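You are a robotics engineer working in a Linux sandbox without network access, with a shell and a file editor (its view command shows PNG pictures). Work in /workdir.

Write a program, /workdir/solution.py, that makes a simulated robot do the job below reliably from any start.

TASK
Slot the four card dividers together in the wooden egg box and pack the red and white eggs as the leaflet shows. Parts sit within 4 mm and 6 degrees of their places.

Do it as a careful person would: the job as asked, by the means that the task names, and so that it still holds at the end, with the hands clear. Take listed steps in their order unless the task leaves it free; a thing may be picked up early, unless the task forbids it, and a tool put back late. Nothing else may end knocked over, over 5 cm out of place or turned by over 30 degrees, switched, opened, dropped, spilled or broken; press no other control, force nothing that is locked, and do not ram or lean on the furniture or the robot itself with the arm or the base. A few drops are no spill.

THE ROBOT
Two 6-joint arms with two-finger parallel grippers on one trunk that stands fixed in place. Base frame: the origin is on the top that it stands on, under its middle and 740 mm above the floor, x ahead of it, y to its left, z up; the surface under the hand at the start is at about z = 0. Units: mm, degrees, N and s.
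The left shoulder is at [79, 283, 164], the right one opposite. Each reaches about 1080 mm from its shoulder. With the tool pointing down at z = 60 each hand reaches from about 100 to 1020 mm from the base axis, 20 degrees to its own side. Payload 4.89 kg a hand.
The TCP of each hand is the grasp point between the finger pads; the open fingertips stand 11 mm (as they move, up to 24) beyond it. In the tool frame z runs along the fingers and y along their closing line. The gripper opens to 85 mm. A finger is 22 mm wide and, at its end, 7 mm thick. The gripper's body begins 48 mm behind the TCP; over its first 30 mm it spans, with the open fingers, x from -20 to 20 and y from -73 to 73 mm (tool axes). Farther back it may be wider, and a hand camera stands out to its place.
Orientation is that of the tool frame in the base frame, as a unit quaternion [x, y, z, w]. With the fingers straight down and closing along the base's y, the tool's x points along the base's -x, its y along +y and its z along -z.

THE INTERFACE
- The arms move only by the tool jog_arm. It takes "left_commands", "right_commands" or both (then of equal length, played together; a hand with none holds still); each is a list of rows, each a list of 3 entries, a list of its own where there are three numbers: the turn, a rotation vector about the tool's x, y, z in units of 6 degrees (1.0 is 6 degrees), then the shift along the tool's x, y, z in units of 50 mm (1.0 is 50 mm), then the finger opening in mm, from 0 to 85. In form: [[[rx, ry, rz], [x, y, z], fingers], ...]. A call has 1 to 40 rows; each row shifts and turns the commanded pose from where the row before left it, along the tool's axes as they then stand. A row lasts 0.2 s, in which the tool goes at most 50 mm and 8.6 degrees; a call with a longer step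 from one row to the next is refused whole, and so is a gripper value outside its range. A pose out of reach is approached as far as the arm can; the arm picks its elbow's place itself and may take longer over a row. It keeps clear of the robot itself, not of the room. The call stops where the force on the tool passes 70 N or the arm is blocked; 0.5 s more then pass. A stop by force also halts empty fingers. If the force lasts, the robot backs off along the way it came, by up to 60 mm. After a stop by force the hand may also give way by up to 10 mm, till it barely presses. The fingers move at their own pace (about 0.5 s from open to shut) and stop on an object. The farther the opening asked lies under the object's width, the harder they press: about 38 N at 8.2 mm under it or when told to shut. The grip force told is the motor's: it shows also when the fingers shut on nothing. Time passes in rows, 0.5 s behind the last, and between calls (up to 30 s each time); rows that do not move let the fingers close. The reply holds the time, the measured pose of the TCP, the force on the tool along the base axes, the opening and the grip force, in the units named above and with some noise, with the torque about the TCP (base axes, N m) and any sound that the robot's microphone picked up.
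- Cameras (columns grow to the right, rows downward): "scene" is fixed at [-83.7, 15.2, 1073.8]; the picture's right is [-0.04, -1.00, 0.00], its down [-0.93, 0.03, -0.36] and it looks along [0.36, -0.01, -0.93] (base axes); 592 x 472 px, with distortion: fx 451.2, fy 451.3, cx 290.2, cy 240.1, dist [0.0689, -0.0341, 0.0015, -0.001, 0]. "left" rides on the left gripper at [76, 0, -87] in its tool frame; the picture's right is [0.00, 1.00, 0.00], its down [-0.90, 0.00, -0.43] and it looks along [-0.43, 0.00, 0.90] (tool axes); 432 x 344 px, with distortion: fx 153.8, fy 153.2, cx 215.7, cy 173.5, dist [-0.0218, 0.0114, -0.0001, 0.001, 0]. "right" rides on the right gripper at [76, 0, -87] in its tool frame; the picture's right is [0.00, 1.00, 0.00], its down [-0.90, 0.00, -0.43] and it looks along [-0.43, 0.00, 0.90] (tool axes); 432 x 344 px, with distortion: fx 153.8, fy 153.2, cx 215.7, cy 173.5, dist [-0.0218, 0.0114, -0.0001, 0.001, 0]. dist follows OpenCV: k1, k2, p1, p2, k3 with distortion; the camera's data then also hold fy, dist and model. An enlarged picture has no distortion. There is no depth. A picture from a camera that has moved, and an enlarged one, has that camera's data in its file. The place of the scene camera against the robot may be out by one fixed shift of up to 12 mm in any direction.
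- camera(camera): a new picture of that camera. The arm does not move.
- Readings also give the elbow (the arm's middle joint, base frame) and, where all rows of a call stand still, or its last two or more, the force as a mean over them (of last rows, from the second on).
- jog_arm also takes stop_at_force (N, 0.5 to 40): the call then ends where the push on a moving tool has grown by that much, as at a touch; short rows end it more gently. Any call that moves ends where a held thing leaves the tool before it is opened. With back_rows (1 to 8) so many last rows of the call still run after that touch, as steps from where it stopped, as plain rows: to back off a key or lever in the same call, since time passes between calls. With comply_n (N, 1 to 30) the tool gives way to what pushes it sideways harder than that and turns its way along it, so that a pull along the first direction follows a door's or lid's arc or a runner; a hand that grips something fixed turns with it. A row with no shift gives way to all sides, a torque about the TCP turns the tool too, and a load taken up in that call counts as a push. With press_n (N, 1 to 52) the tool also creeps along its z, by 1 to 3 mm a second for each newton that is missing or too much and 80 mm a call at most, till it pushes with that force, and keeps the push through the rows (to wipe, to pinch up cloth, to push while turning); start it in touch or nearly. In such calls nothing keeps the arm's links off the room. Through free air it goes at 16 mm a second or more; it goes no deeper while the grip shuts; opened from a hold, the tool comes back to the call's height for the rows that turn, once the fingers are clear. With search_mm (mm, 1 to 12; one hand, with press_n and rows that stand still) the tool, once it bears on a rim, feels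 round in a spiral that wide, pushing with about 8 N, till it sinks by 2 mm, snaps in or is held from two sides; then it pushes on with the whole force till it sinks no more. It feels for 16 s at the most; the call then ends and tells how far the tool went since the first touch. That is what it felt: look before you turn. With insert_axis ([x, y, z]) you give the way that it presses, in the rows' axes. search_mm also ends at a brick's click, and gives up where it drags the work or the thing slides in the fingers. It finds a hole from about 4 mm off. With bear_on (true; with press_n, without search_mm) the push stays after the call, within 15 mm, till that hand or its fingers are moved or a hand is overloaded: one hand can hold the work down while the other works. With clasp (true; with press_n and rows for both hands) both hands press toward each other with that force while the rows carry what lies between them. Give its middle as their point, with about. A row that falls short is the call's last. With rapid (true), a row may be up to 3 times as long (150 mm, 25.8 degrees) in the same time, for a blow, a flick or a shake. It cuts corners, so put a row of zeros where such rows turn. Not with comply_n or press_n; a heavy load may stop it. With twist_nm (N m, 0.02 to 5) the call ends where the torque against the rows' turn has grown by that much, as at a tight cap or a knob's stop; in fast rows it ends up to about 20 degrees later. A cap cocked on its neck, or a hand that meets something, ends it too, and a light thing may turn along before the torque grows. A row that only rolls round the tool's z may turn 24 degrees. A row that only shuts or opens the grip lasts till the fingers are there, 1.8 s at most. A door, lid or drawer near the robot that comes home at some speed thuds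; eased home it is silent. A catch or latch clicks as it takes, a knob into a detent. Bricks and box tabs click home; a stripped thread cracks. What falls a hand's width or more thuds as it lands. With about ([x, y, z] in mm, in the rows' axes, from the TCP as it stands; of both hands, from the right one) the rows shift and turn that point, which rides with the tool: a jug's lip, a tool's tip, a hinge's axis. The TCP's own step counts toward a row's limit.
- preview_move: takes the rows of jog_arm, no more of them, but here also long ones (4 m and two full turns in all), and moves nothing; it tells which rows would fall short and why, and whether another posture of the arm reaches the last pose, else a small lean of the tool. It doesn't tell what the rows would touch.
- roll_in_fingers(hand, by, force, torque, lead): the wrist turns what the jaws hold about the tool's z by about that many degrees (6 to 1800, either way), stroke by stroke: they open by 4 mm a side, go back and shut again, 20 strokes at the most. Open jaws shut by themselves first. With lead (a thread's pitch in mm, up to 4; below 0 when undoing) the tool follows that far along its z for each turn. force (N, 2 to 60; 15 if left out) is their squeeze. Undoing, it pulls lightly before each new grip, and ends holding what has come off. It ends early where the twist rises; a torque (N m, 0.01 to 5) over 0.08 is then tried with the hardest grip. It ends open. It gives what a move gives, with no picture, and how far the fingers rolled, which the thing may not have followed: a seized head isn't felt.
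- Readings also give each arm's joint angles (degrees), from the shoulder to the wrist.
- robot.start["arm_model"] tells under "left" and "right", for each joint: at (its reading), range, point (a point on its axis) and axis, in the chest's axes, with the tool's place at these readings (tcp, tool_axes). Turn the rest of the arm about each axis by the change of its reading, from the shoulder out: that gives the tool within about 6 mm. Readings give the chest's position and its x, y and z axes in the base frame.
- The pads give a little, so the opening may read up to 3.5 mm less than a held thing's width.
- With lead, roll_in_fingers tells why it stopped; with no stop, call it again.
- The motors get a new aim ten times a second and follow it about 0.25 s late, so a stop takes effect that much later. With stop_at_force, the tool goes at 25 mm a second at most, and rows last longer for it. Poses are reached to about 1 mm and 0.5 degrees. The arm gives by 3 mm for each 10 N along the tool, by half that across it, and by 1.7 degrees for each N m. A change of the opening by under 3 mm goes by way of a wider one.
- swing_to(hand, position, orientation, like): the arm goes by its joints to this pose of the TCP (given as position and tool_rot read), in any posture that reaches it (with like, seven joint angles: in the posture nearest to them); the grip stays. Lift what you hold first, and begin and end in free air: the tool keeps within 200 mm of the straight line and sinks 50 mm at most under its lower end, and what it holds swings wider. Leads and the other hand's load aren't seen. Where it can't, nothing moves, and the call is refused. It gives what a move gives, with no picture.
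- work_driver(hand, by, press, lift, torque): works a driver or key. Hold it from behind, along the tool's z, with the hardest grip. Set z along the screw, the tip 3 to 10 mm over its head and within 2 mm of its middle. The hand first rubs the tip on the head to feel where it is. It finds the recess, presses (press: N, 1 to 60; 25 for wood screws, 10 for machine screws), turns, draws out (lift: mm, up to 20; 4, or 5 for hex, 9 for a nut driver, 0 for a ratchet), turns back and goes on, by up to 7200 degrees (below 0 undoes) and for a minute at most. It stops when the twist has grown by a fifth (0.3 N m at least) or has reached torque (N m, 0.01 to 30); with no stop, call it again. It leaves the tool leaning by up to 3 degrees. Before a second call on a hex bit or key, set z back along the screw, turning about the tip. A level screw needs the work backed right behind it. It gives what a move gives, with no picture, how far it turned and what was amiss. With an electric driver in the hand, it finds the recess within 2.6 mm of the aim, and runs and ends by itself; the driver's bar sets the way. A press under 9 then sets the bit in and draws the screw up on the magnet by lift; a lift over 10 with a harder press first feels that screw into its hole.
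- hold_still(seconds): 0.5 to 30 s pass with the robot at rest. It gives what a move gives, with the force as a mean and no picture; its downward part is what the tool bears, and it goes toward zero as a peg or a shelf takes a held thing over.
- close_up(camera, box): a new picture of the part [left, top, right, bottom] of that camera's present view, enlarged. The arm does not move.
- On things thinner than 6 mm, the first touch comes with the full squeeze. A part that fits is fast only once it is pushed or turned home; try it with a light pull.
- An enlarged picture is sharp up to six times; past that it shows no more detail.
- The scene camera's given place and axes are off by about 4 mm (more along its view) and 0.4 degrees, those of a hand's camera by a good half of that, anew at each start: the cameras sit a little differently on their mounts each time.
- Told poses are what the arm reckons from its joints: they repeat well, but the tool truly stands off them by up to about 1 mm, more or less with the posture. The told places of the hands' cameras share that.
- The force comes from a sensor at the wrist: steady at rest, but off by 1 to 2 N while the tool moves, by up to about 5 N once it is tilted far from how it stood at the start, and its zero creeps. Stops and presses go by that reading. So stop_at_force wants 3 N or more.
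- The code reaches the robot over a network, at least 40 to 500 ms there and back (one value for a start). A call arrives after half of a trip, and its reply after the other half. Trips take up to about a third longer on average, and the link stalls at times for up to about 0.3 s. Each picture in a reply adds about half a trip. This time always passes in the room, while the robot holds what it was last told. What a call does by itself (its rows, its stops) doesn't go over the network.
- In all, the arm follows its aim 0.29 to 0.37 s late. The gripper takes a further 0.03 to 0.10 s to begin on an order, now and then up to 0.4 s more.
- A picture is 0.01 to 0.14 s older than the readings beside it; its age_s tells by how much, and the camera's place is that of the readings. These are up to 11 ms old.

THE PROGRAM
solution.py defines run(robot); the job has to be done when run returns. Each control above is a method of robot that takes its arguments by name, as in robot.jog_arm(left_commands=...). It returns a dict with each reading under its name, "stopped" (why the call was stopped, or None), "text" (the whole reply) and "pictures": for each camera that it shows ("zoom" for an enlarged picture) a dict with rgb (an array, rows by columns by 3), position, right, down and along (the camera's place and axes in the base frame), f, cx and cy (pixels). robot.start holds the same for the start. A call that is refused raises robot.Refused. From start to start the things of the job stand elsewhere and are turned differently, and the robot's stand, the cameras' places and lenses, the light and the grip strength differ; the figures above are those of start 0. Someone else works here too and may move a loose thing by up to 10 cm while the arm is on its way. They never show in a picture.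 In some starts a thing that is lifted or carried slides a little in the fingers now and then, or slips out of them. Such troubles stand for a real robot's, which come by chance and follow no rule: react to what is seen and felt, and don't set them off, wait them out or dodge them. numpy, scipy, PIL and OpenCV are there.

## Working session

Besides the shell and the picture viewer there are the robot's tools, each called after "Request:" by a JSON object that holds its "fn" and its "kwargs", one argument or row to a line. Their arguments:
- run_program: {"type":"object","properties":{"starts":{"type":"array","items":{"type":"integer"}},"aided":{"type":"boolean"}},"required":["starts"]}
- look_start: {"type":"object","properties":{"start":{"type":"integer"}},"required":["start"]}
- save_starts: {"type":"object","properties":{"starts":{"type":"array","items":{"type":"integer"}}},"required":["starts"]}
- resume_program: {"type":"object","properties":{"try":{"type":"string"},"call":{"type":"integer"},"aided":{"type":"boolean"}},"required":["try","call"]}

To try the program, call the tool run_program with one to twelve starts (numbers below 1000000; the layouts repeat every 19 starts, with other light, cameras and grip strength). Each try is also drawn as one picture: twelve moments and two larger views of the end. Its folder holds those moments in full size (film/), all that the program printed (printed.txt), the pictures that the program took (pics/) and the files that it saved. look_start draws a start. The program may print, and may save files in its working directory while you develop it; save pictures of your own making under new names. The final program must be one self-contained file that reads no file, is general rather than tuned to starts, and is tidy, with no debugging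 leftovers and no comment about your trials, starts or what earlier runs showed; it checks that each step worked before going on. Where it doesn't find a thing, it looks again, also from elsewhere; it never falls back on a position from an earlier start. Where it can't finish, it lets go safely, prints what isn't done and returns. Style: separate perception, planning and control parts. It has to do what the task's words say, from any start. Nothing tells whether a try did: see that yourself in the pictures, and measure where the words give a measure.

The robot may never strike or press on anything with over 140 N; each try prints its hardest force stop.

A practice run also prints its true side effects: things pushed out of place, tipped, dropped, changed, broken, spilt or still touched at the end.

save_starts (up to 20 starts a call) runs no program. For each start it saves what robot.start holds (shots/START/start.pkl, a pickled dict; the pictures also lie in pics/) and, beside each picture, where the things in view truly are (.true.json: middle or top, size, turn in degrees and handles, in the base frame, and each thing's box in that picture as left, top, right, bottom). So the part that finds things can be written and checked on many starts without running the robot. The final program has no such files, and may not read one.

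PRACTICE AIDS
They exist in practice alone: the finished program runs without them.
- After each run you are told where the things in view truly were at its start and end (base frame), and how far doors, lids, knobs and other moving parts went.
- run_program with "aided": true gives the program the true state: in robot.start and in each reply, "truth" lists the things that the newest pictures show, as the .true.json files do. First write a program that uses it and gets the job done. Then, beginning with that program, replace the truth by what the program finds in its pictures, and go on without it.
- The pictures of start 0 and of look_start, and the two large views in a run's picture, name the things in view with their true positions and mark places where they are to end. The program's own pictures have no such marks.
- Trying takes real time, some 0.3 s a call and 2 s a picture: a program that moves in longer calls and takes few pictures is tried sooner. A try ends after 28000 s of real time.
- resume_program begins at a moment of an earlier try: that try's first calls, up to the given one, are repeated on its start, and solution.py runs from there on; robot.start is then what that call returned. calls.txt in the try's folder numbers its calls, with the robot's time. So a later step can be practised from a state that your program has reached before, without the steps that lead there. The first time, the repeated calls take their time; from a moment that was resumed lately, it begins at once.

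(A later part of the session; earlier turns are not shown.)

Request:
{"fn": "run_program", "kwargs": {
  "starts": [40,68,48,69,70,71,72,73,74,75,76,77]
}}

```text
start 40: the program ran to its end; ended at 601 s after 408 calls; force stops 0; side effects: none; picture: runs/021_start40/film.png
truly, at the start (base frame, mm): 
truly, at the end (base frame, mm): wooden egg box middle [326.0, 95.0, 21.0], turned -113.0 degrees; card divider middle [302.0, 105.0, 28.0], turned -113.0 degrees; card divider middle [316.0, 71.0, 28.0], turned 157.0 degrees; card divider middle [350.0, 85.0, 28.0], turned -113.0 degrees; card divider middle [336.0, 119.0, 28.0], turned 157.0 degrees; red salted egg middle [258.0, 68.0, 43.0], turned 167.0 degrees; red salted egg middle [393.0, 122.0, 43.0], turned 115.0 degrees; red salted egg middle [299.0, 163.0, 43.0], turned -147.0 degrees; red salted egg middle [353.0, 28.0, 43.0], turned 13.0 degrees; red salted egg middle [326.0, 96.0, 43.0], turned 53.0 degrees; white boiled egg middle [349.0, 141.0, 43.0], turned 39.0 degrees; white boiled egg middle [304.0, 47.0, 43.0], turned 72.0 degrees; white boiled egg middle [279.0, 116.0, 43.0], turned -139.0 degrees; white boiled egg middle [373.0, 75.0, 43.0], turned -130.0 degrees; yellow t-shirt middle [343.0, -437.0, 32.0], its own corners (two of the hem, then the upper outer ends) [[348.0, -516.0, 1.0], [339.0, -444.0, 1.0], [441.0, -387.0, 1.0], [266.0, -492.0, 1.0]], the middle of its top edge [365.0, -353.0, 5.0], 21% lying open; egg leaflet middle [620.0, 127.0, 133.0], turned -88.0 degrees
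 214  304.1 Looking again: an egg isn't where it was.
 279  405.9 Looking again: an egg isn't where it was.
 326  478.6 Looking again: an egg isn't where it was.
 408  601.0 The dividers are slotted and the eggs packed. cpu 55 wall 1035

start 68: the program ran to its end; ended at 679 s after 459 calls; force stops 0; side effects: none; picture: runs/021_start68/film.png
truly, at the start (base frame, mm): wooden egg box middle [301.0, 102.0, 21.0], turned -87.0 degrees; card divider middle [241.0, 340.0, 22.0], turned -97.0 degrees; card divider middle [282.0, 335.0, 22.0], turned -97.0 degrees; card divider middle [324.0, 330.0, 22.0], turned -97.0 degrees; card divider middle [366.0, 324.0, 22.0], turned -97.0 degrees; red salted egg middle [154.0, -152.0, 29.0], turned 112.0 degrees; red salted egg middle [248.0, -137.0, 33.0], turned 91.0 degrees; red salted egg middle [463.0, -70.0, 20.0], turned 98.0 degrees; red salted egg middle [123.0, -13.0, 29.0], turned 14.0 degrees; red salted egg middle [126.0, 162.0, 29.0], turned -95.0 degrees; white boiled egg middle [184.0, -278.0, 29.0], turned -4.0 degrees; white boiled egg middle [313.0, -287.0, 29.0], turned -76.0 degrees; white boiled egg middle [387.0, -300.0, 29.0], turned 174.0 degrees; white boiled egg middle [526.0, -263.0, 29.0], turned -111.0 degrees; egg leaflet middle [598.0, 36.0, 133.0], turned -92.0 degrees; pulp egg tray middle [318.0, -135.0, 8.0], turned -89.0 degrees
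truly, at the end (base frame, mm): wooden egg box middle [301.0, 102.0, 21.0], turned -87.0 degrees; card divider middle [275.0, 101.0, 28.0], turned -87.0 degrees; card divider middle [303.0, 76.0, 28.0], turned -177.0 degrees; card divider middle [328.0, 103.0, 28.0], turned -87.0 degrees; card divider middle [300.0, 128.0, 28.0], turned -177.0 degrees; red salted egg middle [248.0, 150.0, 43.0], turned -74.0 degrees; red salted egg middle [351.0, 156.0, 43.0], turned -177.0 degrees; red salted egg middle [251.0, 49.0, 43.0], turned -1.0 degrees; red salted egg middle [355.0, 54.0, 43.0], turned -177.0 degrees; red salted egg middle [303.0, 101.0, 43.0], turned -97.0 degrees; white boiled egg middle [250.0, 99.0, 43.0], turned 59.0 degrees; white boiled egg middle [352.0, 102.0, 43.0], turned -71.0 degrees; white boiled egg middle [303.0, 48.0, 43.0], turned 30.0 degrees; white boiled egg middle [297.0, 152.0, 43.0], turned 21.0 degrees; yellow t-shirt middle [343.0, -437.0, 32.0], its own corners (two of the hem, then the upper outer ends) [[347.0, -516.0, 1.0], [339.0, -444.0, 1.0], [441.0, -388.0, 1.0], [266.0, -492.0, 1.0]], the middle of its top edge [365.0, -353.0, 5.0], 21% lying open; divider block middle [303.0, 332.0, 8.0], turned -97.0 degrees
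 177  238.8 Looking again: an egg isn't where it was.
 207  282.2 Looking again: an egg isn't where it was.
 236  328.7 Looking again: an egg isn't where it was.
 281  400.8 Looking again: an egg isn't where it was.
 376  562.1 Looking again: an egg isn't where it was.
 422  631.5 Looking again: an egg isn't where it was.
 459  678.6 The dividers are slotted and the eggs packed. cpu 73 wall 1258

start 48: the program ran to its end; ended at 1117 s after 554 calls; force stops 0; side effects: none; picture: runs/021_start48/film.png
truly, at the start (base frame, mm): 
truly, at the end (base frame, mm): 
 195  346.3 !! (stopped in row 19 (right hand): the held thing left the tool; the commanded pose is now the measured one)
 196  347.9 Looking again: the right hand has lost what it held.
 228  453.0 Looking again: an egg isn't where it was.
 254  507.0 Looking again: an egg isn't where it was.
 297  593.0 Looking again: an egg isn't where it was.
 392  781.2 Looking again: an egg isn't where it was.
 422  835.9 Looking again: an egg isn't where it was.
 435  861.8 !! (stopped in row 13 (right hand): the held thing left the tool; the commanded pose is now the measured one)
 554 1116.4 The dividers are slotted and the eggs packed. cpu 137 wall 1646

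start 69: the program ran to its end; ended at 626 s after 447 calls; force stops 0; side effects: none; picture: runs/021_start69/film.png
truly, at the start (base frame, mm): wooden egg box middle [302.0, 90.0, 21.0], turned -90.0 degrees; card divider middle [244.0, 317.0, 22.0], turned -76.0 degrees; card divider middle [285.0, 327.0, 22.0], turned -76.0 degrees; card divider middle [326.0, 337.0, 22.0], turned -76.0 degrees; card divider middle [367.0, 346.0, 22.0], turned -76.0 degrees; red salted egg middle [171.0, -78.0, 29.0], turned -21.0 degrees; red salted egg middle [246.0, -326.0, 29.0], turned -94.0 degrees; red salted egg middle [164.0, 35.0, 29.0], turned 53.0 degrees; red salted egg middle [481.0, -219.0, 21.0], turned 73.0 degrees; red salted egg middle [418.0, -11.0, 20.0], turned -179.0 degrees; white boiled egg middle [540.0, -136.0, 29.0], turned -36.0 degrees; white boiled egg middle [447.0, 28.0, 29.0], turned 82.0 degrees; white boiled egg middle [162.0, -148.0, 29.0], turned 83.0 degrees; white boiled egg middle [563.0, -293.0, 29.0], turned -26.0 degrees; egg leaflet middle [608.0, 189.0, 133.0], turned -94.0 degrees; divider block middle [305.0, 332.0, 8.0], turned -76.0 degrees
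truly, at the end (base frame, mm): wooden egg box middle [302.0, 90.0, 21.0], turned -90.0 degrees; card divider middle [277.0, 90.0, 28.0], turned -90.0 degrees; card divider middle [303.0, 64.0, 28.0], turned -180.0 degrees; card divider middle [329.0, 90.0, 28.0], turned -90.0 degrees; card divider middle [302.0, 116.0, 28.0], turned 180.0 degrees; red salted egg middle [353.0, 142.0, 43.0], turned 56.0 degrees; red salted egg middle [251.0, 142.0, 43.0], turned 9.0 degrees; red salted egg middle [353.0, 39.0, 43.0], turned -48.0 degrees; red salted egg middle [301.0, 91.0, 43.0], turned -174.0 degrees; red salted egg middle [251.0, 38.0, 43.0], turned -75.0 degrees; white boiled egg middle [303.0, 38.0, 43.0], turned -31.0 degrees; white boiled egg middle [252.0, 89.0, 43.0], turned -177.0 degrees; white boiled egg middle [353.0, 89.0, 43.0], turned 75.0 degrees; white boiled egg middle [302.0, 141.0, 43.0], turned 126.0 degrees; egg leaflet middle [608.0, 189.0, 133.0], turned -94.0 degrees; yellow t-shirt middle [343.0, -437.0, 32.0], its own corners (two of the hem, then the upper outer ends) [[347.0, -516.0, 1.0], [339.0, -444.0, 1.0], [441.0, -388.0, 1.0], [266.0, -492.0, 1.0]], the middle of its top edge [365.0, -353.0, 5.0], 21% lying open
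 198  255.0 Looking again: an egg isn't where it was.
 228  292.1 Looking again: an egg isn't where it was.
 290  395.5 Looking again: an egg isn't where it was.
 384  547.7 Looking again: an egg isn't where it was.
 413  584.8 Looking again: an egg isn't where it was.
 447  625.9 The dividers are slotted and the eggs packed. cpu 67 wall 1169

start 70: the program ran to its end; ended at 583 s after 424 calls; force stops 0; side effects: none; picture: runs/021_start70/film.png
truly, at the start (base frame, mm): 
truly, at the end (base frame, mm): wooden egg box middle [302.0, 90.0, 21.0], turned -90.0 degrees; card divider middle [276.0, 90.0, 28.0], turned -90.0 degrees; card divider middle [302.0, 64.0, 28.0], turned -180.0 degrees; card divider middle [328.0, 91.0, 28.0], turned -90.0 degrees; card divider middle [302.0, 116.0, 28.0], turned -180.0 degrees; red salted egg middle [303.0, 90.0, 43.0], turned -153.0 degrees; red salted egg middle [354.0, 142.0, 43.0], turned -99.0 degrees; red salted egg middle [353.0, 39.0, 43.0], turned -101.0 degrees; red salted egg middle [252.0, 143.0, 43.0], turned 163.0 degrees; red salted egg middle [249.0, 38.0, 43.0], turned -150.0 degrees; white boiled egg middle [300.0, 140.0, 43.0], turned -94.0 degrees; white boiled egg middle [352.0, 88.0, 43.0], turned 8.0 degrees; white boiled egg middle [302.0, 37.0, 43.0], turned 6.0 degrees; white boiled egg middle [249.0, 90.0, 43.0], turned 163.0 degrees; yellow t-shirt middle [342.0, -437.0, 29.0], its own corners (two of the hem, then the upper outer ends) [[347.0, -516.0, 1.0], [339.0, -444.0, 1.0], [441.0, -388.0, 1.0], [266.0, -492.0, 1.0]], the middle of its top edge [367.0, -353.0, 5.0], 21% lying open
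 177  236.8 Looking again: an egg isn't where it was.
 209  278.4 Looking again: an egg isn't where it was.
 241  319.0 Looking again: an egg isn't where it was.
 273  359.5 Looking again: an egg isn't where it was.
 384  537.9 Looking again: an egg isn't where it was.
 424  582.8 The dividers are slotted and the eggs packed. cpu 56 wall 1135

start 71: the program ran to its end; ended at 937 s after 471 calls; force stops 0; side effects: none; picture: runs/021_start71/film.png
truly, at the start (base frame, mm): 
truly, at the end (base frame, mm): 
 194  362.5 Looking again: an egg isn't where it was.
 222  414.9 Looking again: an egg isn't where it was.
 255  486.5 Looking again: an egg isn't where it was.
 320  627.3 Looking again: an egg isn't where it was.
 400  797.7 Looking again: an egg isn't where it was.
 471  936.4 The dividers are slotted and the eggs packed. cpu 69 wall 1581

start 72: the program ran to its end; ended at 761 s after 458 calls; force stops 0; side effects: none; picture: runs/021_start72/film.png
truly, at the start (base frame, mm): 
truly, at the end (base frame, mm): wooden egg box middle [285.0, -28.0, 21.0], turned 170.0 degrees; card divider middle [280.0, -54.0, 28.0], turned 170.0 degrees; card divider middle [260.0, -24.0, 28.0], turned -100.0 degrees; card divider middle [290.0, -3.0, 28.0], turned 170.0 degrees; card divider middle [311.0, -33.0, 28.0], turned -100.0 degrees; red salted egg middle [285.0, -28.0, 43.0], turned -118.0 degrees; red salted egg middle [226.0, -70.0, 43.0], turned 173.0 degrees; red salted egg middle [326.0, -88.0, 43.0], turned -92.0 degrees; red salted egg middle [345.0, 12.0, 43.0], turned -118.0 degrees; red salted egg middle [245.0, 33.0, 43.0], turned 171.0 degrees; white boiled egg middle [293.0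, 22.0, 43.0], turned -96.0 degrees; white boiled egg middle [276.0, -79.0, 43.0], turned -25.0 degrees; white boiled egg middle [336.0, -37.0, 43.0], turned -19.0 degrees; white boiled egg middle [236.0, -19.0, 43.0], turned 52.0 degrees; yellow t-shirt middle [343.0, -537.0, 32.0], its own corners (two of the hem, then the upper outer ends) [[347.0, -616.0, 1.0], [339.0, -544.0, 1.0], [441.0, -488.0, 1.0], [266.0, -592.0, 1.0]], the middle of its top edge [365.0, -453.0, 5.0], 21% lying open
 211  340.5 Looking again: an egg isn't where it was.
 245  391.7 Looking again: an egg isn't where it was.
 280  452.0 Looking again: an egg isn't where it was.
 383  643.6 Looking again: an egg isn't where it was.
 418  700.5 Looking again: an egg isn't where it was.
 458  760.7 The dividers are slotted and the eggs packed. cpu 65 wall 1249

start 73: the program ran to its end; ended at 501 s after 371 calls; force stops 0; side effects: none; picture: runs/021_start73/film.png
truly, at the start (base frame, mm): wooden egg box middle [281.0, 27.0, 21.0], turned -90.0 degrees; card divider middle [229.0, 275.0, 22.0], turned -90.0 degrees; card divider middle [271.0, 275.0, 22.0], turned -90.0 degrees; card divider middle [313.0, 275.0, 22.0], turned -90.0 degrees; red salted egg middle [401.0, -194.0, 29.0], turned 66.0 degrees; red salted egg middle [401.0, -300.0, 29.0], turned 114.0 degrees; red salted egg middle [226.0, -388.0, 29.0], turned -124.0 degrees; red salted egg middle [418.0, -1.0, 29.0], turned 67.0 degrees; white boiled egg middle [330.0, -134.0, 33.0], turned -92.0 degrees; white boiled egg middle [332.0, -275.0, 33.0], turned 90.0 degrees; egg leaflet middle [566.0, 64.0, 133.0], turned -88.0 degrees; pulp egg tray middle [262.0, -205.0, 8.0], turned -90.0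 degrees; yellow t-shirt middle [293.0, -487.0, 32.0], its own corners (two of the hem, then the upper outer ends) [[297.0, -566.0, 1.0], [289.0, -494.0, 1.0], [391.0, -438.0, 1.0], [216.0, -542.0, 1.0]], the middle of its top edge [315.0, -403.0, 5.0], 21% lying open
truly, at the end (base frame, mm): wooden egg box middle [281.0, 27.0, 21.0], turned -90.0 degrees; card divider middle [255.0, 27.0, 28.0], turned -90.0 degrees; card divider middle [282.0, 1.0, 28.0], turned -180.0 degrees; card divider middle [307.0, 27.0, 28.0], turned -90.0 degrees; card divider middle [281.0, 53.0, 28.0], turned -180.0 degrees; red salted egg middle [230.0, -25.0, 43.0], turned 30.0 degrees; red salted egg middle [279.0, 29.0, 43.0], turned 118.0 degrees; red salted egg middle [334.0, -24.0, 43.0], turned -54.0 degrees; red salted egg middle [332.0, 79.0, 43.0], turned -157.0 degrees; red salted egg middle [229.0, 79.0, 43.0], turned 162.0 degrees; white boiled egg middle [334.0, 28.0, 43.0], turned 155.0 degrees; white boiled egg middle [89.0, 16.0, 29.0], turned -141.0 degrees; white boiled egg middle [282.0, 79.0, 43.0], turned -86.0 degrees; white boiled egg middle [228.0, 26.0, 43.0], turned 139.0 degrees; pulp egg tray middle [262.0, -205.0, 8.0], turned -90.0 degrees; yellow t-shirt middle [293.0, -487.0, 32.0], its own corners (two of the hem, then the upper outer ends) [[297.0, -566.0, 1.0], [289.0, -494.0, 1.0], [391.0, -438.0, 1.0], [216.0, -542.0, 1.0]], the middle of its top edge [315.0, -403.0, 5.0], 21% lying open
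 235  305.9 Looking again: an egg isn't where it was.
 265  346.4 Looking again: an egg isn't where it was.
 313  417.5 Looking again: an egg isn't where it was.
 341  455.6 Looking again: an egg isn't where it was.
 371  501.0 Looking again: an egg isn't where it was.
 371  501.0 Looking again: the right hand has no clear way.
 371  501.0 Looking again: the right hand has no clear way.
 371  501.0 Looking again: the right hand has no clear way.
 371  501.0 Not done: 0 dividers and 1 eggs are not in their places. cpu 931 wall 1837

start 74: the program ran to its end; ended at 839 s after 516 calls; force stops 0; side effects: none; picture: runs/021_start74/film.png
truly, at the start (base frame, mm): 
truly, at the end (base frame, mm): wooden egg box middle [249.0, 7.0, 21.0], turned -1.0 degrees; card divider middle [249.0, -19.0, 28.0], turned 179.0 degrees; card divider middle [223.0, 8.0, 28.0], turned -92.0 degrees; card divider middle [250.0, 33.0, 28.0], turned 178.0 degrees; card divider middle [276.0, 7.0, 28.0], turned -91.0 degrees; red salted egg middle [197.0, -43.0, 43.0], turned 170.0 degrees; red salted egg middle [300.0, -45.0, 43.0], turned 85.0 degrees; red salted egg middle [302.0, 57.0, 43.0], turned -28.0 degrees; red salted egg middle [199.0, 60.0, 43.0], turned 17.0 degrees; red salted egg middle [249.0, 7.0, 43.0], turned 53.0 degrees; white boiled egg middle [300.0, 5.0, 43.0], turned -90.0 degrees; white boiled egg middle [251.0, 57.0, 43.0], turned 84.0 degrees; white boiled egg middle [197.0, 8.0, 43.0], turned -82.0 degrees; white boiled egg middle [246.0, -43.0, 43.0], turned 60.0 degrees; yellow t-shirt middle [343.0, -537.0, 32.0], its own corners (two of the hem, then the upper outer ends) [[347.0, -616.0, 1.0], [339.0, -544.0, 1.0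], [441.0, -488.0, 1.0], [266.0, -592.0, 1.0]], the middle of its top edge [365.0, -453.0, 5.0], 21% lying open
  25   37.1 Looking again: the box didn't stay put while it was measured.
 146  219.6 !! (stopped in row 8 (left hand): the held thing left the tool; the commanded pose is now the measured one)
 147  220.9 Looking again: the left hand has lost what it held.
 180  261.3 Looking again: a card isn't where it was.
 260  388.4 !! (stopped in row 5 (right hand): the held thing left the tool; the commanded pose is now the measured one)
 261  389.8 Looking again: the right hand has lost what it held.
 322  493.1 Looking again: an egg isn't where it was.
 333  511.4 Looking again: an egg isn't where it was.
 516  838.8 The dividers are slotted and the eggs packed. cpu 75 wall 1379

start 75: the program ran to its end; ended at 754 s after 524 calls; force stops 0; side effects: none; picture: runs/021_start75/film.png
truly, at the start (base frame, mm): wooden egg box middle [315.0, 16.0, 21.0], turned -89.0 degrees; card divider middle [239.0, 225.0, 22.0], turned -90.0 degrees; card divider middle [281.0, 225.0, 22.0], turned -90.0 degrees; card divider middle [323.0, 225.0, 22.0], turned -90.0 degrees; card divider middle [365.0, 225.0, 22.0], turned -90.0 degrees; red salted egg middle [152.0, 40.0, 29.0], turned 155.0 degrees; red salted egg middle [357.0, -224.0, 33.0], turned 95.0 degrees; red salted egg middle [145.0, -301.0, 29.0], turned -145.0 degrees; red salted egg middle [219.0, -425.0, 29.0], turned -78.0 degrees; red salted egg middle [124.0, -129.0, 29.0], turned 157.0 degrees; white boiled egg middle [447.0, -254.0, 29.0], turned 30.0 degrees; white boiled egg middle [430.0, -138.0, 29.0], turned -75.0 degrees; white boiled egg middle [352.0, -150.0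, 33.0], turned -142.0 degrees; white boiled egg middle [147.0, -211.0, 20.0], turned -86.0 degrees; egg leaflet middle [620.0, -47.0, 133.0], turned -91.0 degrees; pulp egg tray middle [312.0, -255.0, 8.0], turned -90.0 degrees
truly, at the end (base frame, mm): wooden egg box middle [316.0, 16.0, 21.0], turned -89.0 degrees; card divider middle [290.0, 16.0, 28.0], turned -89.0 degrees; card divider middle [316.0, -10.0, 28.0], turned -179.0 degrees; card divider middle [342.0, 17.0, 28.0], turned -89.0 degrees; card divider middle [315.0, 43.0, 28.0], turned -180.0 degrees; red salted egg middle [365.0, -33.0, 43.0], turned 25.0 degrees; red salted egg middle [265.0, 67.0, 43.0], turned 146.0 degrees; red salted egg middle [263.0, -35.0, 43.0], turned -57.0 degrees; red salted egg middle [317.0, 17.0, 43.0], turned -61.0 degrees; red salted egg middle [366.0, 67.0, 43.0], turned -165.0 degrees; white boiled egg middle [263.0, 16.0, 43.0], turned 120.0 degrees; white boiled egg middle [314.0, -33.0, 43.0], turned 152.0 degrees; white boiled egg middle [314.0, 66.0, 43.0], turned -27.0 degrees; white boiled egg middle [367.0, 17.0, 43.0], turned -63.0 degrees; yellow t-shirt middle [343.0, -537.0, 32.0], its own corners (two of the hem, then the upper outer ends) [[347.0, -616.0, 1.0], [339.0, -544.0, 1.0], [441.0, -488.0, 1.0], [266.0, -592.0, 1.0]], the middle of its top edge [365.0, -453.0, 5.0], 21% lying open
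 178  234.8 Looking again: an egg isn't where it was.
 190  246.8 Looking again: an egg isn't where it was.
 219  284.0 Looking again: an egg isn't where it was.
 251  330.7 Looking again: an egg isn't where it was.
 297  405.0 Looking again: an egg isn't where it was.
 445  642.7 Looking again: an egg isn't where it was.
 524  754.0 The dividers are slotted and the eggs packed. cpu 80 wall 1376

start 76: the program ran to its end; ended at 586 s after 401 calls; force stops 0; side effects: none; picture: runs/021_start76/film.png
truly, at the start (base frame, mm): 
truly, at the end (base frame, mm): wooden egg box middle [315.0, 73.0, 21.0], turned -99.0 degrees; card divider middle [290.0, 77.0, 28.0], turned -98.0 degrees; card divider middle [312.0, 47.0, 28.0], turned 172.0 degrees; card divider middle [341.0, 69.0, 28.0], turned -99.0 degrees; card divider middle [319.0, 98.0, 28.0], turned 171.0 degrees; red salted egg middle [358.0, 14.0, 43.0], turned -137.0 degrees; red salted egg middle [257.0, 30.0, 43.0], turned 0.0 degrees; red salted egg middle [273.0, 131.0, 43.0], turned -99.0 degrees; red salted egg middle [373.0, 117.0, 43.0], turned -20.0 degrees; red salted egg middle [315.0, 74.0, 43.0], turned -150.0 degrees; white boiled egg middle [367.0, 66.0, 43.0], turned 73.0 degrees; white boiled egg middle [306.0, 24.0, 43.0], turned -85.0 degrees; white boiled egg middle [262.0, 81.0, 43.0], turned 144.0 degrees; white boiled egg middle [322.0, 124.0, 43.0], turned 180.0 degrees; yellow t-shirt middle [343.0, -437.0, 32.0], its own corners (two of the hem, then the upper outer ends) [[347.0, -516.0, 1.0], [339.0, -444.0, 1.0], [441.0, -388.0, 1.0], [266.0, -492.0, 1.0]], the middle of its top edge [365.0, -353.0, 5.0], 21% lying open
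 203  273.9 Looking again: an egg isn't where it was.
 230  317.2 Looking again: an egg isn't where it was.
 267  375.9 Looking again: an egg isn't where it was.
 331  487.4 Looking again: an egg isn't where it was.
 401  585.9 The dividers are slotted and the eggs packed. cpu 62 wall 1025

start 77: the program ran to its end; ended at 1128 s after 686 calls; force stops 0; side effects: none; picture: runs/021_start77/film.png
truly, at the start (base frame, mm): wooden egg box middle [252.0, 40.0, 21.0], turned -90.0 degrees; card divider middle [187.0, 287.0, 22.0], turned -75.0 degrees; card divider middle [227.0, 297.0, 22.0], turned -75.0 degrees; card divider middle [268.0, 308.0, 22.0], turned -75.0 degrees; card divider middle [309.0, 319.0, 22.0], turned -75.0 degrees; red salted egg middle [422.0, 24.0, 29.0], turned -2.0 degrees; red salted egg middle [106.0, -142.0, 29.0], turned -134.0 degrees; red salted egg middle [413.0, -132.0, 29.0], turned -127.0 degrees; red salted egg middle [449.0, -243.0, 29.0], turned 93.0 degrees; white boiled egg middle [103.0, -214.0, 29.0], turned 8.0 degrees; white boiled egg middle [118.0, 11.0, 29.0], turned -31.0 degrees; white boiled egg middle [431.0, -204.0, 21.0], turned -89.0 degrees; white boiled egg middle [338.0, -84.0, 29.0], turned -93.0 degrees; egg leaflet middle [567.0, 67.0, 133.0], turned -89.0 degrees; pulp egg tray middle [262.0, -205.0, 8.0], turned -90.0 degrees; yellow t-shirt middle [293.0, -487.0, 32.0], its own corners (two of the hem, then the upper outer ends) [[297.0, -566.0, 1.0], [289.0, -494.0, 1.0], [391.0, -438.0, 1.0], [216.0, -542.0, 1.0]], the middle of its top edge [315.0, -403.0, 5.0], 21% lying open
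truly, at the end (base frame, mm): wooden egg box middle [252.0, 40.0, 21.0], turned -90.0 degrees; card divider middle [226.0, 39.0, 28.0], turned -90.0 degrees; card divider middle [252.0, 14.0, 28.0], turned 180.0 degrees; card divider middle [279.0, 40.0, 28.0], turned -90.0 degrees; card divider middle [252.0, 65.0, 28.0], turned 180.0 degrees; red salted egg middle [200.0, -12.0, 43.0], turned 24.0 degrees; red salted egg middle [304.0, 91.0, 43.0], turned 115.0 degrees; red salted egg middle [302.0, -11.0, 43.0], turned -82.0 degrees; red salted egg middle [201.0, 91.0, 43.0], turned -93.0 degrees; red salted egg middle [252.0, 40.0, 43.0], turned 117.0 degrees; white boiled egg middle [251.0, -11.0, 43.0], turned 139.0 degrees; white boiled egg middle [304.0, 39.0, 43.0], turned 30.0 degrees; white boiled egg middle [198.0, 39.0, 43.0], turned -159.0 degrees; white boiled egg middle [251.0, 89.0, 43.0], turned 0.0 degrees; yellow t-shirt middle [293.0, -487.0, 32.0], its own corners (two of the hem, then the upper outer ends) [[297.0, -566.0, 1.0], [289.0, -494.0, 1.0], [391.0, -438.0, 1.0], [216.0, -542.0, 1.0]], the middle of its top edge [315.0, -403.0, 5.0], 21% lying open
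 247  352.9 Looking again: an egg isn't where it was.
 292  423.5 Looking again: an egg isn't where it was.
 364  563.3 Looking again: an egg isn't where it was.
 392  607.6 Looking again: an egg isn't where it was.
 447  691.2 Looking again: an egg isn't where it was.
 461  715.5 Looking again: the spot for the egg can't be reached.
 461  715.5 Looking again: the spot for the egg can't be reached.
 479  751.5 Looking again: the spot for the egg can't be reached.
 686 1127.4 The dividers are slotted and the eggs packed. cpu 132 wall 1859
```

```bash
cd /workdir && wc -l parts/*.py && cat parts/50_job.py
```

```text
   238 parts/10_geometry.py
   117 parts/20_view.py
   142 parts/21_box.py
   238 parts/22_cards.py
   206 parts/23_eggs.py
    93 parts/24_room.py
   130 parts/30_arm_model.py
   193 parts/31_scene.py
    98 parts/32_routes.py
   375 parts/33_grasps.py
   199 parts/40_control.py
   543 parts/50_job.py
  2572 total
# =============================================================================
# The job: looking
# =============================================================================

LOOKOUTS = [("right", (310.0, -170.0)), ("left", (310.0, 200.0)), ("left", (170.0, -220.0)), ("right", (450.0, -380.0)),
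            ("right", (420.0, 0.0)), ("left", (170.0, 0.0)), ("right", (280.0, -560.0)), ("left", (450.0, 340.0))]


class Surveyor:
    """Takes the cameras to where they are needed and keeps the scene up to date."""

    def __init__(self, arms, scene):
        self.arms, self.scene = arms, scene
        self.table_colours = {}     # by camera

    def go_above(self, arm, target, height, wanted=()):
        poses = viewpoints(arm.hand, np.asarray(target), height, wanted, self.scene)
        pose = next((pose for pose in poses if idle_place(arm.hand, [pose], self.arms.other(arm).hand)), None)
        if pose is None:
            raise Setback(f"the {arm.side} camera can't get above {np.round(target[:2])}")
        self.arms.travel(arm, pose)

    def lookouts(self):
        """Take the hands to one place after another, high over the table."""
        for side, (x, y) in LOOKOUTS:
            arm = self.arms[side]
            ahead = Pose(np.array([x + 30, y, SURVEY_HEIGHT]), pointing_down(0))
            try:
                if arm.hand.slack([ahead])[0] > 5:
                    self.arms.travel(arm, ahead)
                else:
                    self.go_above(arm, (x, y), SURVEY_HEIGHT)
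            except Setback:
                continue
            yield arm, self.arms.look(arm)

    def find_leaflet_and_box(self):
        scene, views, box = self.scene, [], None
        for arm in self.arms:
            if scene.leaflet is None and arm.pose.origin[2] < SURVEY_HEIGHT - 5:
                arm.follow([arm.pose.shifted(UP * (SURVEY_HEIGHT - arm.pose.origin[2]))])
        for arm, view in self.lookouts():
            views.append(view)
            self.table_colours.setdefault(arm.side, view.table_colour())
            box = search_box(view, view.tool.origin, 330) or box
            if len(views) < 2:
                continue
            scene.leaflet = find_leaflet(views) or scene.leaflet
            if scene.leaflet is not None and scene.plan is None:
                corners = block_corners(*([middle - 75, middle + 75] for middle in PLAN_MIDDLE), [0])
                for reader in (self.arms.other(arm), arm):
                    scene.plan = scene.plan or read_plan(
                        self.arms.look(reader, sheet_frame(scene.leaflet).to_world(corners)), scene.leaflet)
            if box is not None and scene.plan is not None:
                scene.box = along_grain(self.arms.look(arm, rim_corners(box, 15)), box)
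                if abs(wrap(scene.box.yaw)) > 45:
                    scene.plan = {(-left, ahead): colour for (ahead, left), colour in scene.plan.items()}
                return
        raise Setback("the leaflet or the box wasn't found")

    def calibrate(self, arm):
        """Measure on the box how the camera really sits on the hand."""
        views, boxes = [], []
        for pose in calibration_poses(arm.hand, self.scene):
            self.arms.travel(arm, pose)
            view = self.arms.look(arm, rim_corners(self.scene.box, 15))
            box = fit_box(view, self.scene.box, False, 3.0)
            if box is not None:
                views.append(view)
                boxes.append(box)
        if len(views) >= 4:
            mount, box, misfit = fit_mount(views, boxes, arm.mount)
            if misfit < 0.7:
                arm.mount, self.scene.box = mount, box
                return
        self.scene.box = None
        raise Setback("the box didn't stay put while it was measured")

    def refit_box(self, arm):
        """Measure the box from where the hand is, and give the picture; None if it isn't where it was."""
        scene = self.scene
        view = self.arms.look(arm, rim_corners(scene.box, 15))
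        for egg in scene.eggs:
            view.hide_spheres(egg.spheres, 2.0)
        box = fit_box(view, scene.box, len(scene.filled) == len(GROOVES))
        if box is None:
            return None
        scene.move_box(box)
        return view

    def confirm_box(self, arm, guess):
        """Measure the box from above a rough guess, and tell whether it is there; its old place stands if not."""
        scene = self.scene
        before = scene.box, scene.eggs
        self.go_above(arm, guess.origin, 170.0)
        if span(guess.origin, scene.box.origin) > 8 or abs(wrap(guess.yaw - scene.box.yaw, 90)) > 2.5:
            scene.move_box(guess)
        if self.refit_box(arm):
            return True
        scene.box, scene.eggs = before
        return False

    def find_box(self, arm):
        """Search for the box round its last place, from ever higher up."""
        known = self.scene.box
        for height in (170.0, 260.0, 400.0):
            self.go_above(arm, known.origin, height)
            if self.confirm_box(arm, search_box(self.arms.look(arm), known.origin, 0.7 * height) or known):
                return
        raise Setback("the box wasn't found")

    def measure_egg(self, arm, guess):
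        """The egg near the guess as it lies now, or None."""
        scene = self.scene
        view = self.arms.look(arm, guess.centre + block_corners(*[[-36, 36]] * 3))
        for egg in scene.eggs:
            if span(view.onto_height(egg.centre, guess.centre[2]), guess.centre) > 28:
                view.hide_spheres(egg.spheres)
        if scene.behind_box(guess.centre, view.camera.origin):
            view.hide(rim_corners(scene.box, 1.5))
        support = scene.support(guess.centre)
        egg = measure_egg(view, guess, support)
        return measure_egg(view, replace(guess, outlines=()), support) if egg is None and guess.outlines else egg

    def update_egg(self, arm, known):
        egg = self.measure_egg(arm, known)
        self.scene.eggs = [e for e in self.scene.eggs if e is not known and (not egg or span(e.centre, egg.centre) > 30)]
        self.scene.eggs += [egg] if egg else []
        return egg

    def find_egg(self, arm, known):
        """Measure an egg from where the hand is, else from above it; None if it isn't there."""
        egg = self.update_egg(arm, known)
        if egg is None:
            self.scene.eggs.append(known)
            self.go_above(arm, known.centre, 170.0)
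            egg = self.update_egg(arm, known)
        return egg

    def update_eggs(self, arm, view):
        """Keep the eggs that show where they were, and measure all else that looks like one."""
        scene = self.scene
        view.hide(leaflet_corners(scene.leaflet))
        spots = spot_eggs(view)

        def matches(spot, egg, tolerance):
            return spot.colour == egg.colour and span(view.onto_height(egg.centre, spot.centre[2]), spot.centre) < tolerance

        for egg in scene.loose_eggs():
            if view.share_seen(egg.centre, 25) > 0.8 and not any(matches(spot, egg, 7) for spot in spots):
                self.update_egg(arm, egg)
        for spot in spots:
            if not any(matches(spot, egg, 25) for egg in scene.eggs):
                self.update_egg(arm, spot)

    def _without_lookalikes(self, view):
        """Blank all that could be taken for a card that is still missing."""
        for corners in [leaflet_corners(self.scene.leaflet), *POST_BLOCKS]:
            view.hide(corners)
        for card in self.scene.all_cards():
            view.hide(card.corners)
        return view

    def find_racked_cards(self, arm, view):
        scene = self.scene
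        guesses = spot_cards(self._without_lookalikes(view), view.tool.origin, 270)
        guesses = side_by_side([pose for pose in guesses if not scene.in_box(pose.origin)
                                and min(scene.tray.distance(pose.origin), scene.cloth.distance(pose.origin)) > 15])
        if not guesses:
            return
        self.go_above(arm, np.mean([pose.origin for pose in guesses], axis=0), 170.0)
        for guess in guesses[:len(scene.missing_cards())]:
            view = self.arms.look(arm, guess.to_world(block_corners([-100, 100], [-25, 25], [0])))
            pose = fit_card(view, guess)
            if pose is not None and stands_upright(view, pose):
                scene.cards.append(Card(pose, notch_contrast(view, pose) > 0.25))
                if all(span(slot.origin, pose.origin) > 15 for slot in scene.rack):
                    scene.rack.append(pose)

    def _card_stripe(self, arm, around, reach):
        view = self.arms.look(arm, np.append(around[:2], 20) + block_corners([-reach, reach], [-reach, reach], [0]))
        return view, spot_fallen_card(self._without_lookalikes(view), around, reach, self.table_colours[arm.side])

    def _card_on(self, arm, stripe):
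        """The card that lies on this stripe, measured from both sides; or None."""
        sightings = []
        for aside in (85, -85, 0):
            self.go_above(arm, stripe.to_world([0, aside, 0]), 170.0, stripe.to_world([[-90, 0, 0], [90, 0, 0]]))
            view, seen = self._card_stripe(arm, stripe.origin, 115)
            if seen is not None:
                sightings.append((view, seen))
        if len(sightings) < 2:
            return None
        return measure_fallen_card(*zip(*sightings), self.table_colours[arm.side], self.scene.missing_cards()[0])

    def find_fallen_card(self, arm):
        """Look for a card that lies anywhere and anyhow: round the box, round the rack and below the hand."""
        scene, stripes = self.scene, []
        for place in [(slot.origin, 200) for slot in [scene.box] + scene.rack[:1]] + [(arm.pose.origin, 380)]:
            _, stripe = self._card_stripe(arm, *place)
            if stripe is not None and all(span(stripe.origin, other.origin) > 50 for other in stripes):
                stripes.append(stripe)
        card = next(filter(None, (self._card_on(arm, stripe) for stripe in stripes)), None)
        if card is not None and scene.groove_of(card):
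            scene.filled.append(scene.groove_of(card))
        elif card is not None:
            scene.cards.append(card)

    def refit_card(self, arm, card):
        """The card's pose as the hand sees it before it takes it; None if it has been moved."""
        view = self.arms.look(arm, card.pose.to_world(block_corners([-97, 97], [-15, 15], [0])))
        if not card.fallen:
            pose = fit_card(view, card.pose)
            return pose if pose and np.abs(replace(card, pose=pose).corners - card.corners).max() < 4 else None
        for other in self.scene.without(card).all_cards():
            view.hide(other.corners)
        return refit_fallen_card(view, card, self.table_colours[arm.side])

    def look_into_box(self, arm):
        """Measure the box with its dividers, and all the eggs in it, from close by."""
        scene = self.scene
        self.go_above(arm, scene.box.origin, 220.0)
        if not self.refit_box(arm):
            self.find_box(arm)
        for egg in [egg for egg in scene.eggs if scene.in_box(egg.centre)]:
            self.update_egg(arm, egg)
        if scene.eggs_missing():
            self.update_eggs(arm, self.arms.look(arm))

    def survey(self):
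        """Look over the table, from more places while something is missing."""
        scene = self.scene
        for count, (arm, view) in enumerate(self.lookouts()):
            box = search_box(view, scene.box.origin, 150)
            if box is not None and span(box.origin, scene.box.origin) > 10:
                with suppress(Setback):
                    self.confirm_box(arm, box)
                    self.arms.travel(arm, view.tool)
            if count == 0:
                scene.tray, scene.cloth = map(Patch, find_clutter(view, scene.leaflet, scene.box))
            self.update_eggs(arm, view)
            with suppress(Setback):
                if count and scene.missing_cards() and not scene.cards:
                    self.find_racked_cards(arm, view)
                if count and scene.missing_cards():
                    self.find_fallen_card(arm)
                if count % 3 == 0 and scene.eggs_missing() and len(scene.filled) == len(GROOVES):
                    self.look_into_box(arm)
            if not scene.missing_cards() and not scene.eggs_missing():
                return


# =============================================================================
# The job: handling
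# =============================================================================

MOST_STEPS, MOST_SETBACKS = 160, 20
SLOT_NUDGES = [(0, 0, 0), (1, 0, 0), (-1, 0, 0), (0, 0.8, 0), (0, -0.8, 0),     # along the card, across it, turn
               (0, 0, 0.7), (0, 0, -0.7), (2, 0, 0), (-2, 0, 0), (0, 1.6, 0), (0, -1.6, 0)]


class Job:
    def __init__(self, robot):
        self.scene = Scene()
        self.arms = Arms(robot, self.scene)
        self.surveyor = Surveyor(self.arms, self.scene)
        self.transfer = None        # the one under way
        self.attempts = 0           # at putting its load where it belongs
        self.surveyed = False

    def work(self):
        """Take step after step, and tell whether the job got done."""
        setbacks = 0
        for _ in range(MOST_STEPS):
            try:
                if self.step():
                    return True
            except (Setback, ValueError) as setback:      # a fit raises the latter if it has too little to go on
                print(f"Looking again: {setback}.")
                setbacks, self.surveyed = setbacks + 1, False
                if setbacks == MOST_SETBACKS:
                    break
        return False

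    def step(self):
        scene = self.scene
        loaded = next((arm for arm in self.arms if arm.load is not None), None)
        uncalibrated = next((arm for arm in self.arms if arm.mount is arm.told_mount), None)
        if scene.box is None:
            self.surveyor.find_leaflet_and_box()
        elif uncalibrated:
            self.surveyor.calibrate(uncalibrated)
        elif loaded:
            self.deliver(loaded)
        elif not self.surveyed:
            self.surveyor.survey()
            self.surveyed = True
        elif len(scene.filled) < len(GROOVES):
            self.take_card()
        elif scene.open_cells():
            self.take_egg()
        else:
            self.surveyor.look_into_box(self.arms[self.transfer.side])
            return not scene.open_cells()
        return False

    def deliver(self, arm):
        self.attempts += 1
        if self.attempts > (2 if isinstance(arm.load, Egg) else 3):
            self.scene.failed.append(self.transfer.grasp)
            self.put_aside(arm)
        elif isinstance(arm.load, Egg):
            self.set_egg_down(arm)
        elif self.transfer.by_edges:
            self.pass_card(arm)
        else:
            self.slot_card(arm)

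    def _hover(self, transfer):
        arm = self.arms[transfer.side]
        arm.fingers = transfer.opening
        try:
            self.arms.travel(arm, transfer.grasp.backed(HOVER), [transfer.grasp, transfer.grasp.shifted(UP * 95)])
        except Setback:
            self.scene.failed.append(transfer.grasp)
            raise
        return arm

    def _grasp(self, arm, transfer, width, squeeze):
        """Go in from the hover and close; back out if the thing isn't held then."""
        hover = transfer.grasp.backed(HOVER - 10)
        arm.follow([hover])
        if transfer.by_edges:
            if arm.feel(transfer.grasp.backed(-4.5), 3.5, 12.0):
                arm.withdraw(-0.4 * arm.pose.axes[:, 2])
            blocked = transfer.grasp.to_local(arm.pose.origin)[2] < -5
        else:
            blocked = arm.feel(transfer.grasp, 6.0, 0.0) or span(arm.pose.origin, transfer.grasp.origin) > 3
        if blocked or not arm.grip(transfer.thing, width, squeeze):
            self.scene.failed.append(transfer.grasp)
            arm.set_fingers(transfer.opening)
            arm.withdraw(hover.origin - arm.pose.origin)
            raise Setback("the fingers met something" if blocked else "the fingers closed on nothing")
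        self.transfer, self.attempts = transfer, 0

    def _pick(self, arm, transfer, width, squeeze):
        self.scene.remove(transfer.thing)
        self._grasp(arm, transfer, width, squeeze)
        arm.withdraw(UP * 15)

    def take_card(self):
        scene = self.scene
        transfer = next_card_transfer((self.arms.left.hand, self.arms.right.hand), scene)
        if transfer is None:
            self.drag_card()
            return
        arm, known = self._hover(transfer), transfer.thing
        pose = self.surveyor.refit_card(arm, known)
        if pose is None:
            scene.cards = [card for card in scene.cards if card.fallen != known.fallen]
            raise Setback("a card isn't where it was")
        scene.remove(known)
        transfer = replace(transfer, thing=replace(known, pose=pose), grasp=pose @ known.pose.inverse() @ transfer.grasp)
        self._pick(arm, transfer, *((CARD_HEIGHT, EDGE_SQUEEZE) if transfer.by_edges else (CARD_THICKNESS,) * 2))

    def drag_card(self):
        """Slide a fallen card with the fingertips to where they can get round it."""
        for card, arm in itertools.product([card for card in self.scene.cards if card.fallen], self.arms):
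            drag = card_drag(arm.hand, card, self.arms.other(arm).hand, self.scene)
            if drag is not None:
                pose, shift = drag
                arm.fingers = 0.0
                self.arms.travel(arm, pose.shifted(UP * 30), [pose, pose.shifted(shift)])
                self.scene.remove(card)
                self.surveyed = False
                if arm.feel(pose.shifted(-UP * 14), 4.0, 22.0):
                    arm.drag(shift, 4.0)
                arm.withdraw(UP * 50)
                return
        self.scene.cards = []
        raise Setback("no card is there that can be taken")

    def pass_card(self, giver):
        """Let the other hand take a card that is held by its edges."""
        taker, groove = self.arms.other(giver), self.transfer.goal
        poses = meeting_poses(giver.hand, taker.hand, groove, self.scene)
        if poses is None:
            raise Setback("the hands have no room to meet")
        offer, grasp = poses
        self.arms.travel(giver, offer)
        taker.fingers = CARD_OPENING
        if not self.arms.go(taker, grasp.backed(MEETING_GAP)):
            raise Setback("the hands have no way to meet")
        try:
            taker.follow([grasp.backed(HOVER)])
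            giver.pause()
            card = giver.load.moved(giver.pose)
            pose = card_line(taker.look(card.corners), card.pose, 7.0) or card.pose
            grasp = pose @ (offer @ giver.load.pose).inverse() @ grasp
            transfer = Transfer(taker.side, replace(card, pose=pose), grasp, CARD_OPENING, groove, 0.0)
            self._grasp(taker, transfer, CARD_THICKNESS, CARD_THICKNESS)
        except Setback:
            taker.follow([grasp.backed(MEETING_GAP)])
            raise
        giver.set_fingers(CARD_HEIGHT + 14)
        giver.follow([offer.backed(MEETING_GAP)])

    def _above_release(self, arm, plan_release, height):
        """Bring the load over its place in the box, measured anew, and give the pose to let go at."""
        for just_found in (False, True):
            release, _ = plan_release(arm.hand, self.transfer.goal, self.arms.other(arm).hand, self.scene)
            if release is None:
                break
            self.arms.travel(arm, release.shifted(UP * height), [release])
            box = self.scene.box
            if self.surveyor.refit_box(arm) or just_found:
                return self.scene.box @ box.inverse() @ release
            self.surveyor.find_box(arm)
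        raise Setback("the place in the box can't be reached")

    def slot_card(self, arm):
        seat = self._above_release(arm, card_release, 50.0) @ arm.load.pose
        for nudge in SLOT_NUDGES:
            ends = arm.load.pose.to_world([[-CARD_HALF_LENGTH, 0, 0], [CARD_HALF_LENGTH, 0, 0]])
            in_sight = ends[ends[:, 0].argmax()] + [[-28, 0, 0], [28, 0, 0]]
            arm.load = held_card(arm.look(arm.pose.to_world(in_sight)), arm.load)
            release = seat @ Pose.level(*nudge) @ arm.load.pose.inverse()
            arm.follow([release.shifted(UP * (CARD_HEIGHT + 18))])
            if not arm.feel(release.shifted(UP * (CARD_HEIGHT - 5)), 5.0, 10.0):
                arm.feel(release.shifted(-UP * 3), 9.0, 9.0)
            short = arm.pose.origin[2] - release.origin[2]
            if short < 13:
                break
            arm.withdraw(UP * max(50 - short, 5))
        else:
            raise Setback("the card doesn't enter its grooves")
        arm.set_fingers(16.0)
        arm.withdraw(UP * 40)
        self.check_seat(arm, self.transfer.goal)

    def check_seat(self, arm, groove):
        """See that the card is home, and press it down with the fingertips where it stands proud."""
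        scene = self.scene
        for _ in range(4):
            seat = scene.box @ groove
            self.surveyor.go_above(arm, seat.origin + 95 * unit((scene.box.origin - seat.origin) * [1, 1, 0]), 125.0)
            view = self.surveyor.refit_box(arm)
            if view is None:
                self.surveyor.find_box(arm)
                continue
            seat = scene.box @ groove
            rises = card_rise(view, seat)
            if rises is None:
                break
            if rises.max() < 2.2:
                scene.filled.append(groove)
                return
            arm.fingers = 0.0
            pose = pressing_pose(arm.hand, seat.to_world([50 * np.sign(rises[1] - rises[0]), 0, 0]),
                                 self.arms.other(arm).hand, scene)
            if pose is None:
                break
            self.arms.travel(arm, pose.shifted(UP * 25), [pose])
            arm.feel(pose.shifted(-UP * 3), 10.0, 12.0)
            arm.withdraw(UP * 25)
        raise Setback("the card doesn't sit in its grooves")

    def take_egg(self):
        scene = self.scene
        transfer = next_egg_transfer((self.arms.right.hand, self.arms.left.hand), scene)
        if transfer is None:
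            scene.eggs = [egg for egg in scene.eggs if scene.cell_of(egg)]
            raise Setback("no egg is there that can be taken")
        arm = self._hover(transfer)
        egg = self.surveyor.find_egg(arm, transfer.thing)
        if egg is None:
            raise Setback("an egg isn't where it was")
        adapted = adapted_transfer(transfer, egg, arm.hand, scene)
        if adapted is not None:
            self._hover(transfer)
            self._pick(arm, adapted, egg.width(adapted.grasp.axes[:, 1]), EGG_SQUEEZE)

    def set_egg_down(self, arm):
        scene, goal = self.scene, self.transfer.goal
        in_cell = goal in CELLS
        if in_cell:
            release = self._above_release(arm, egg_release, 65.0)
        else:
            release, _ = egg_release(arm.hand, goal, self.arms.other(arm).hand, scene)
            if release is None:
                raise Setback("the spot for the egg can't be reached")
            self.arms.travel(arm, release.shifted(UP * 80), [release])
        centre = release.to_world(arm.load.centre)
        view = arm.look(arm.pose.to_world(arm.load.centre + block_corners(*[[-30, 30]] * 3)))
        arm.load = held_egg(view, arm.load) or arm.load
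        release = release.shifted(centre - release.to_world(arm.load.centre))
        arm.follow([release.shifted(UP * 55)])
        arm.feel(release.shifted(-UP * 5), 3.5, 12.0)
        short = arm.pose.origin[2] - release.origin[2]
        if short > 7:
            scene.failed.append(release)
            arm.withdraw(UP * (70 - short))
            raise Setback("the egg met something on its way down")
        egg = arm.load.moved(arm.pose)
        scene.detours = 0 if in_cell else scene.detours + 1
        arm.set_fingers(release_opening(arm.load, in_cell))
        arm.withdraw(-HOVER * arm.pose.axes[:, 2])
        if self.surveyor.find_egg(arm, egg) is None:
            raise Setback("the egg didn't stay where it was put")

    def _let_down(self, arm):
        """Lower the load until it rests on something, and let go."""
        spheres = arm.load.moved(arm.pose).spheres
        arm.feel(arm.aim.shifted(-UP * ((spheres[:, 2] - spheres[:, 3]).min() + 8)), 3.5, 16.0)
        arm.set_fingers(arm.opening + 18)
        arm.withdraw(-HOVER * arm.pose.axes[:, 2])

    def put_aside(self, arm):
        """Set the load down on a bare spot of the table, or where it is if the hand gets to none."""
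        release = table_release(arm.hand, self.arms.other(arm).hand, self.scene)
        self.surveyed = False
        try:
            if release is not None:
                self.arms.travel(arm, release.shifted(UP * 80), [release])
        finally:
            if arm.load is not None:
                self._let_down(arm)

    def clear_away(self):
        """Set down what a hand still holds, and take both hands off the table."""
        for arm in sorted(self.arms, key=lambda arm: arm.load is None):
            for action in [self.put_aside] * (arm.load is not None) + [self.arms.park]:
                try:
                    action(arm)
                except Setback as setback:
                    print(f"While clearing away, {setback}.")


def run(robot):
    job = Job(robot)
    done = job.work()
    job.clear_away()
    print("The dividers are slotted and the eggs packed." if done else f"Not done: {job.scene.left_to_do()}.")
```

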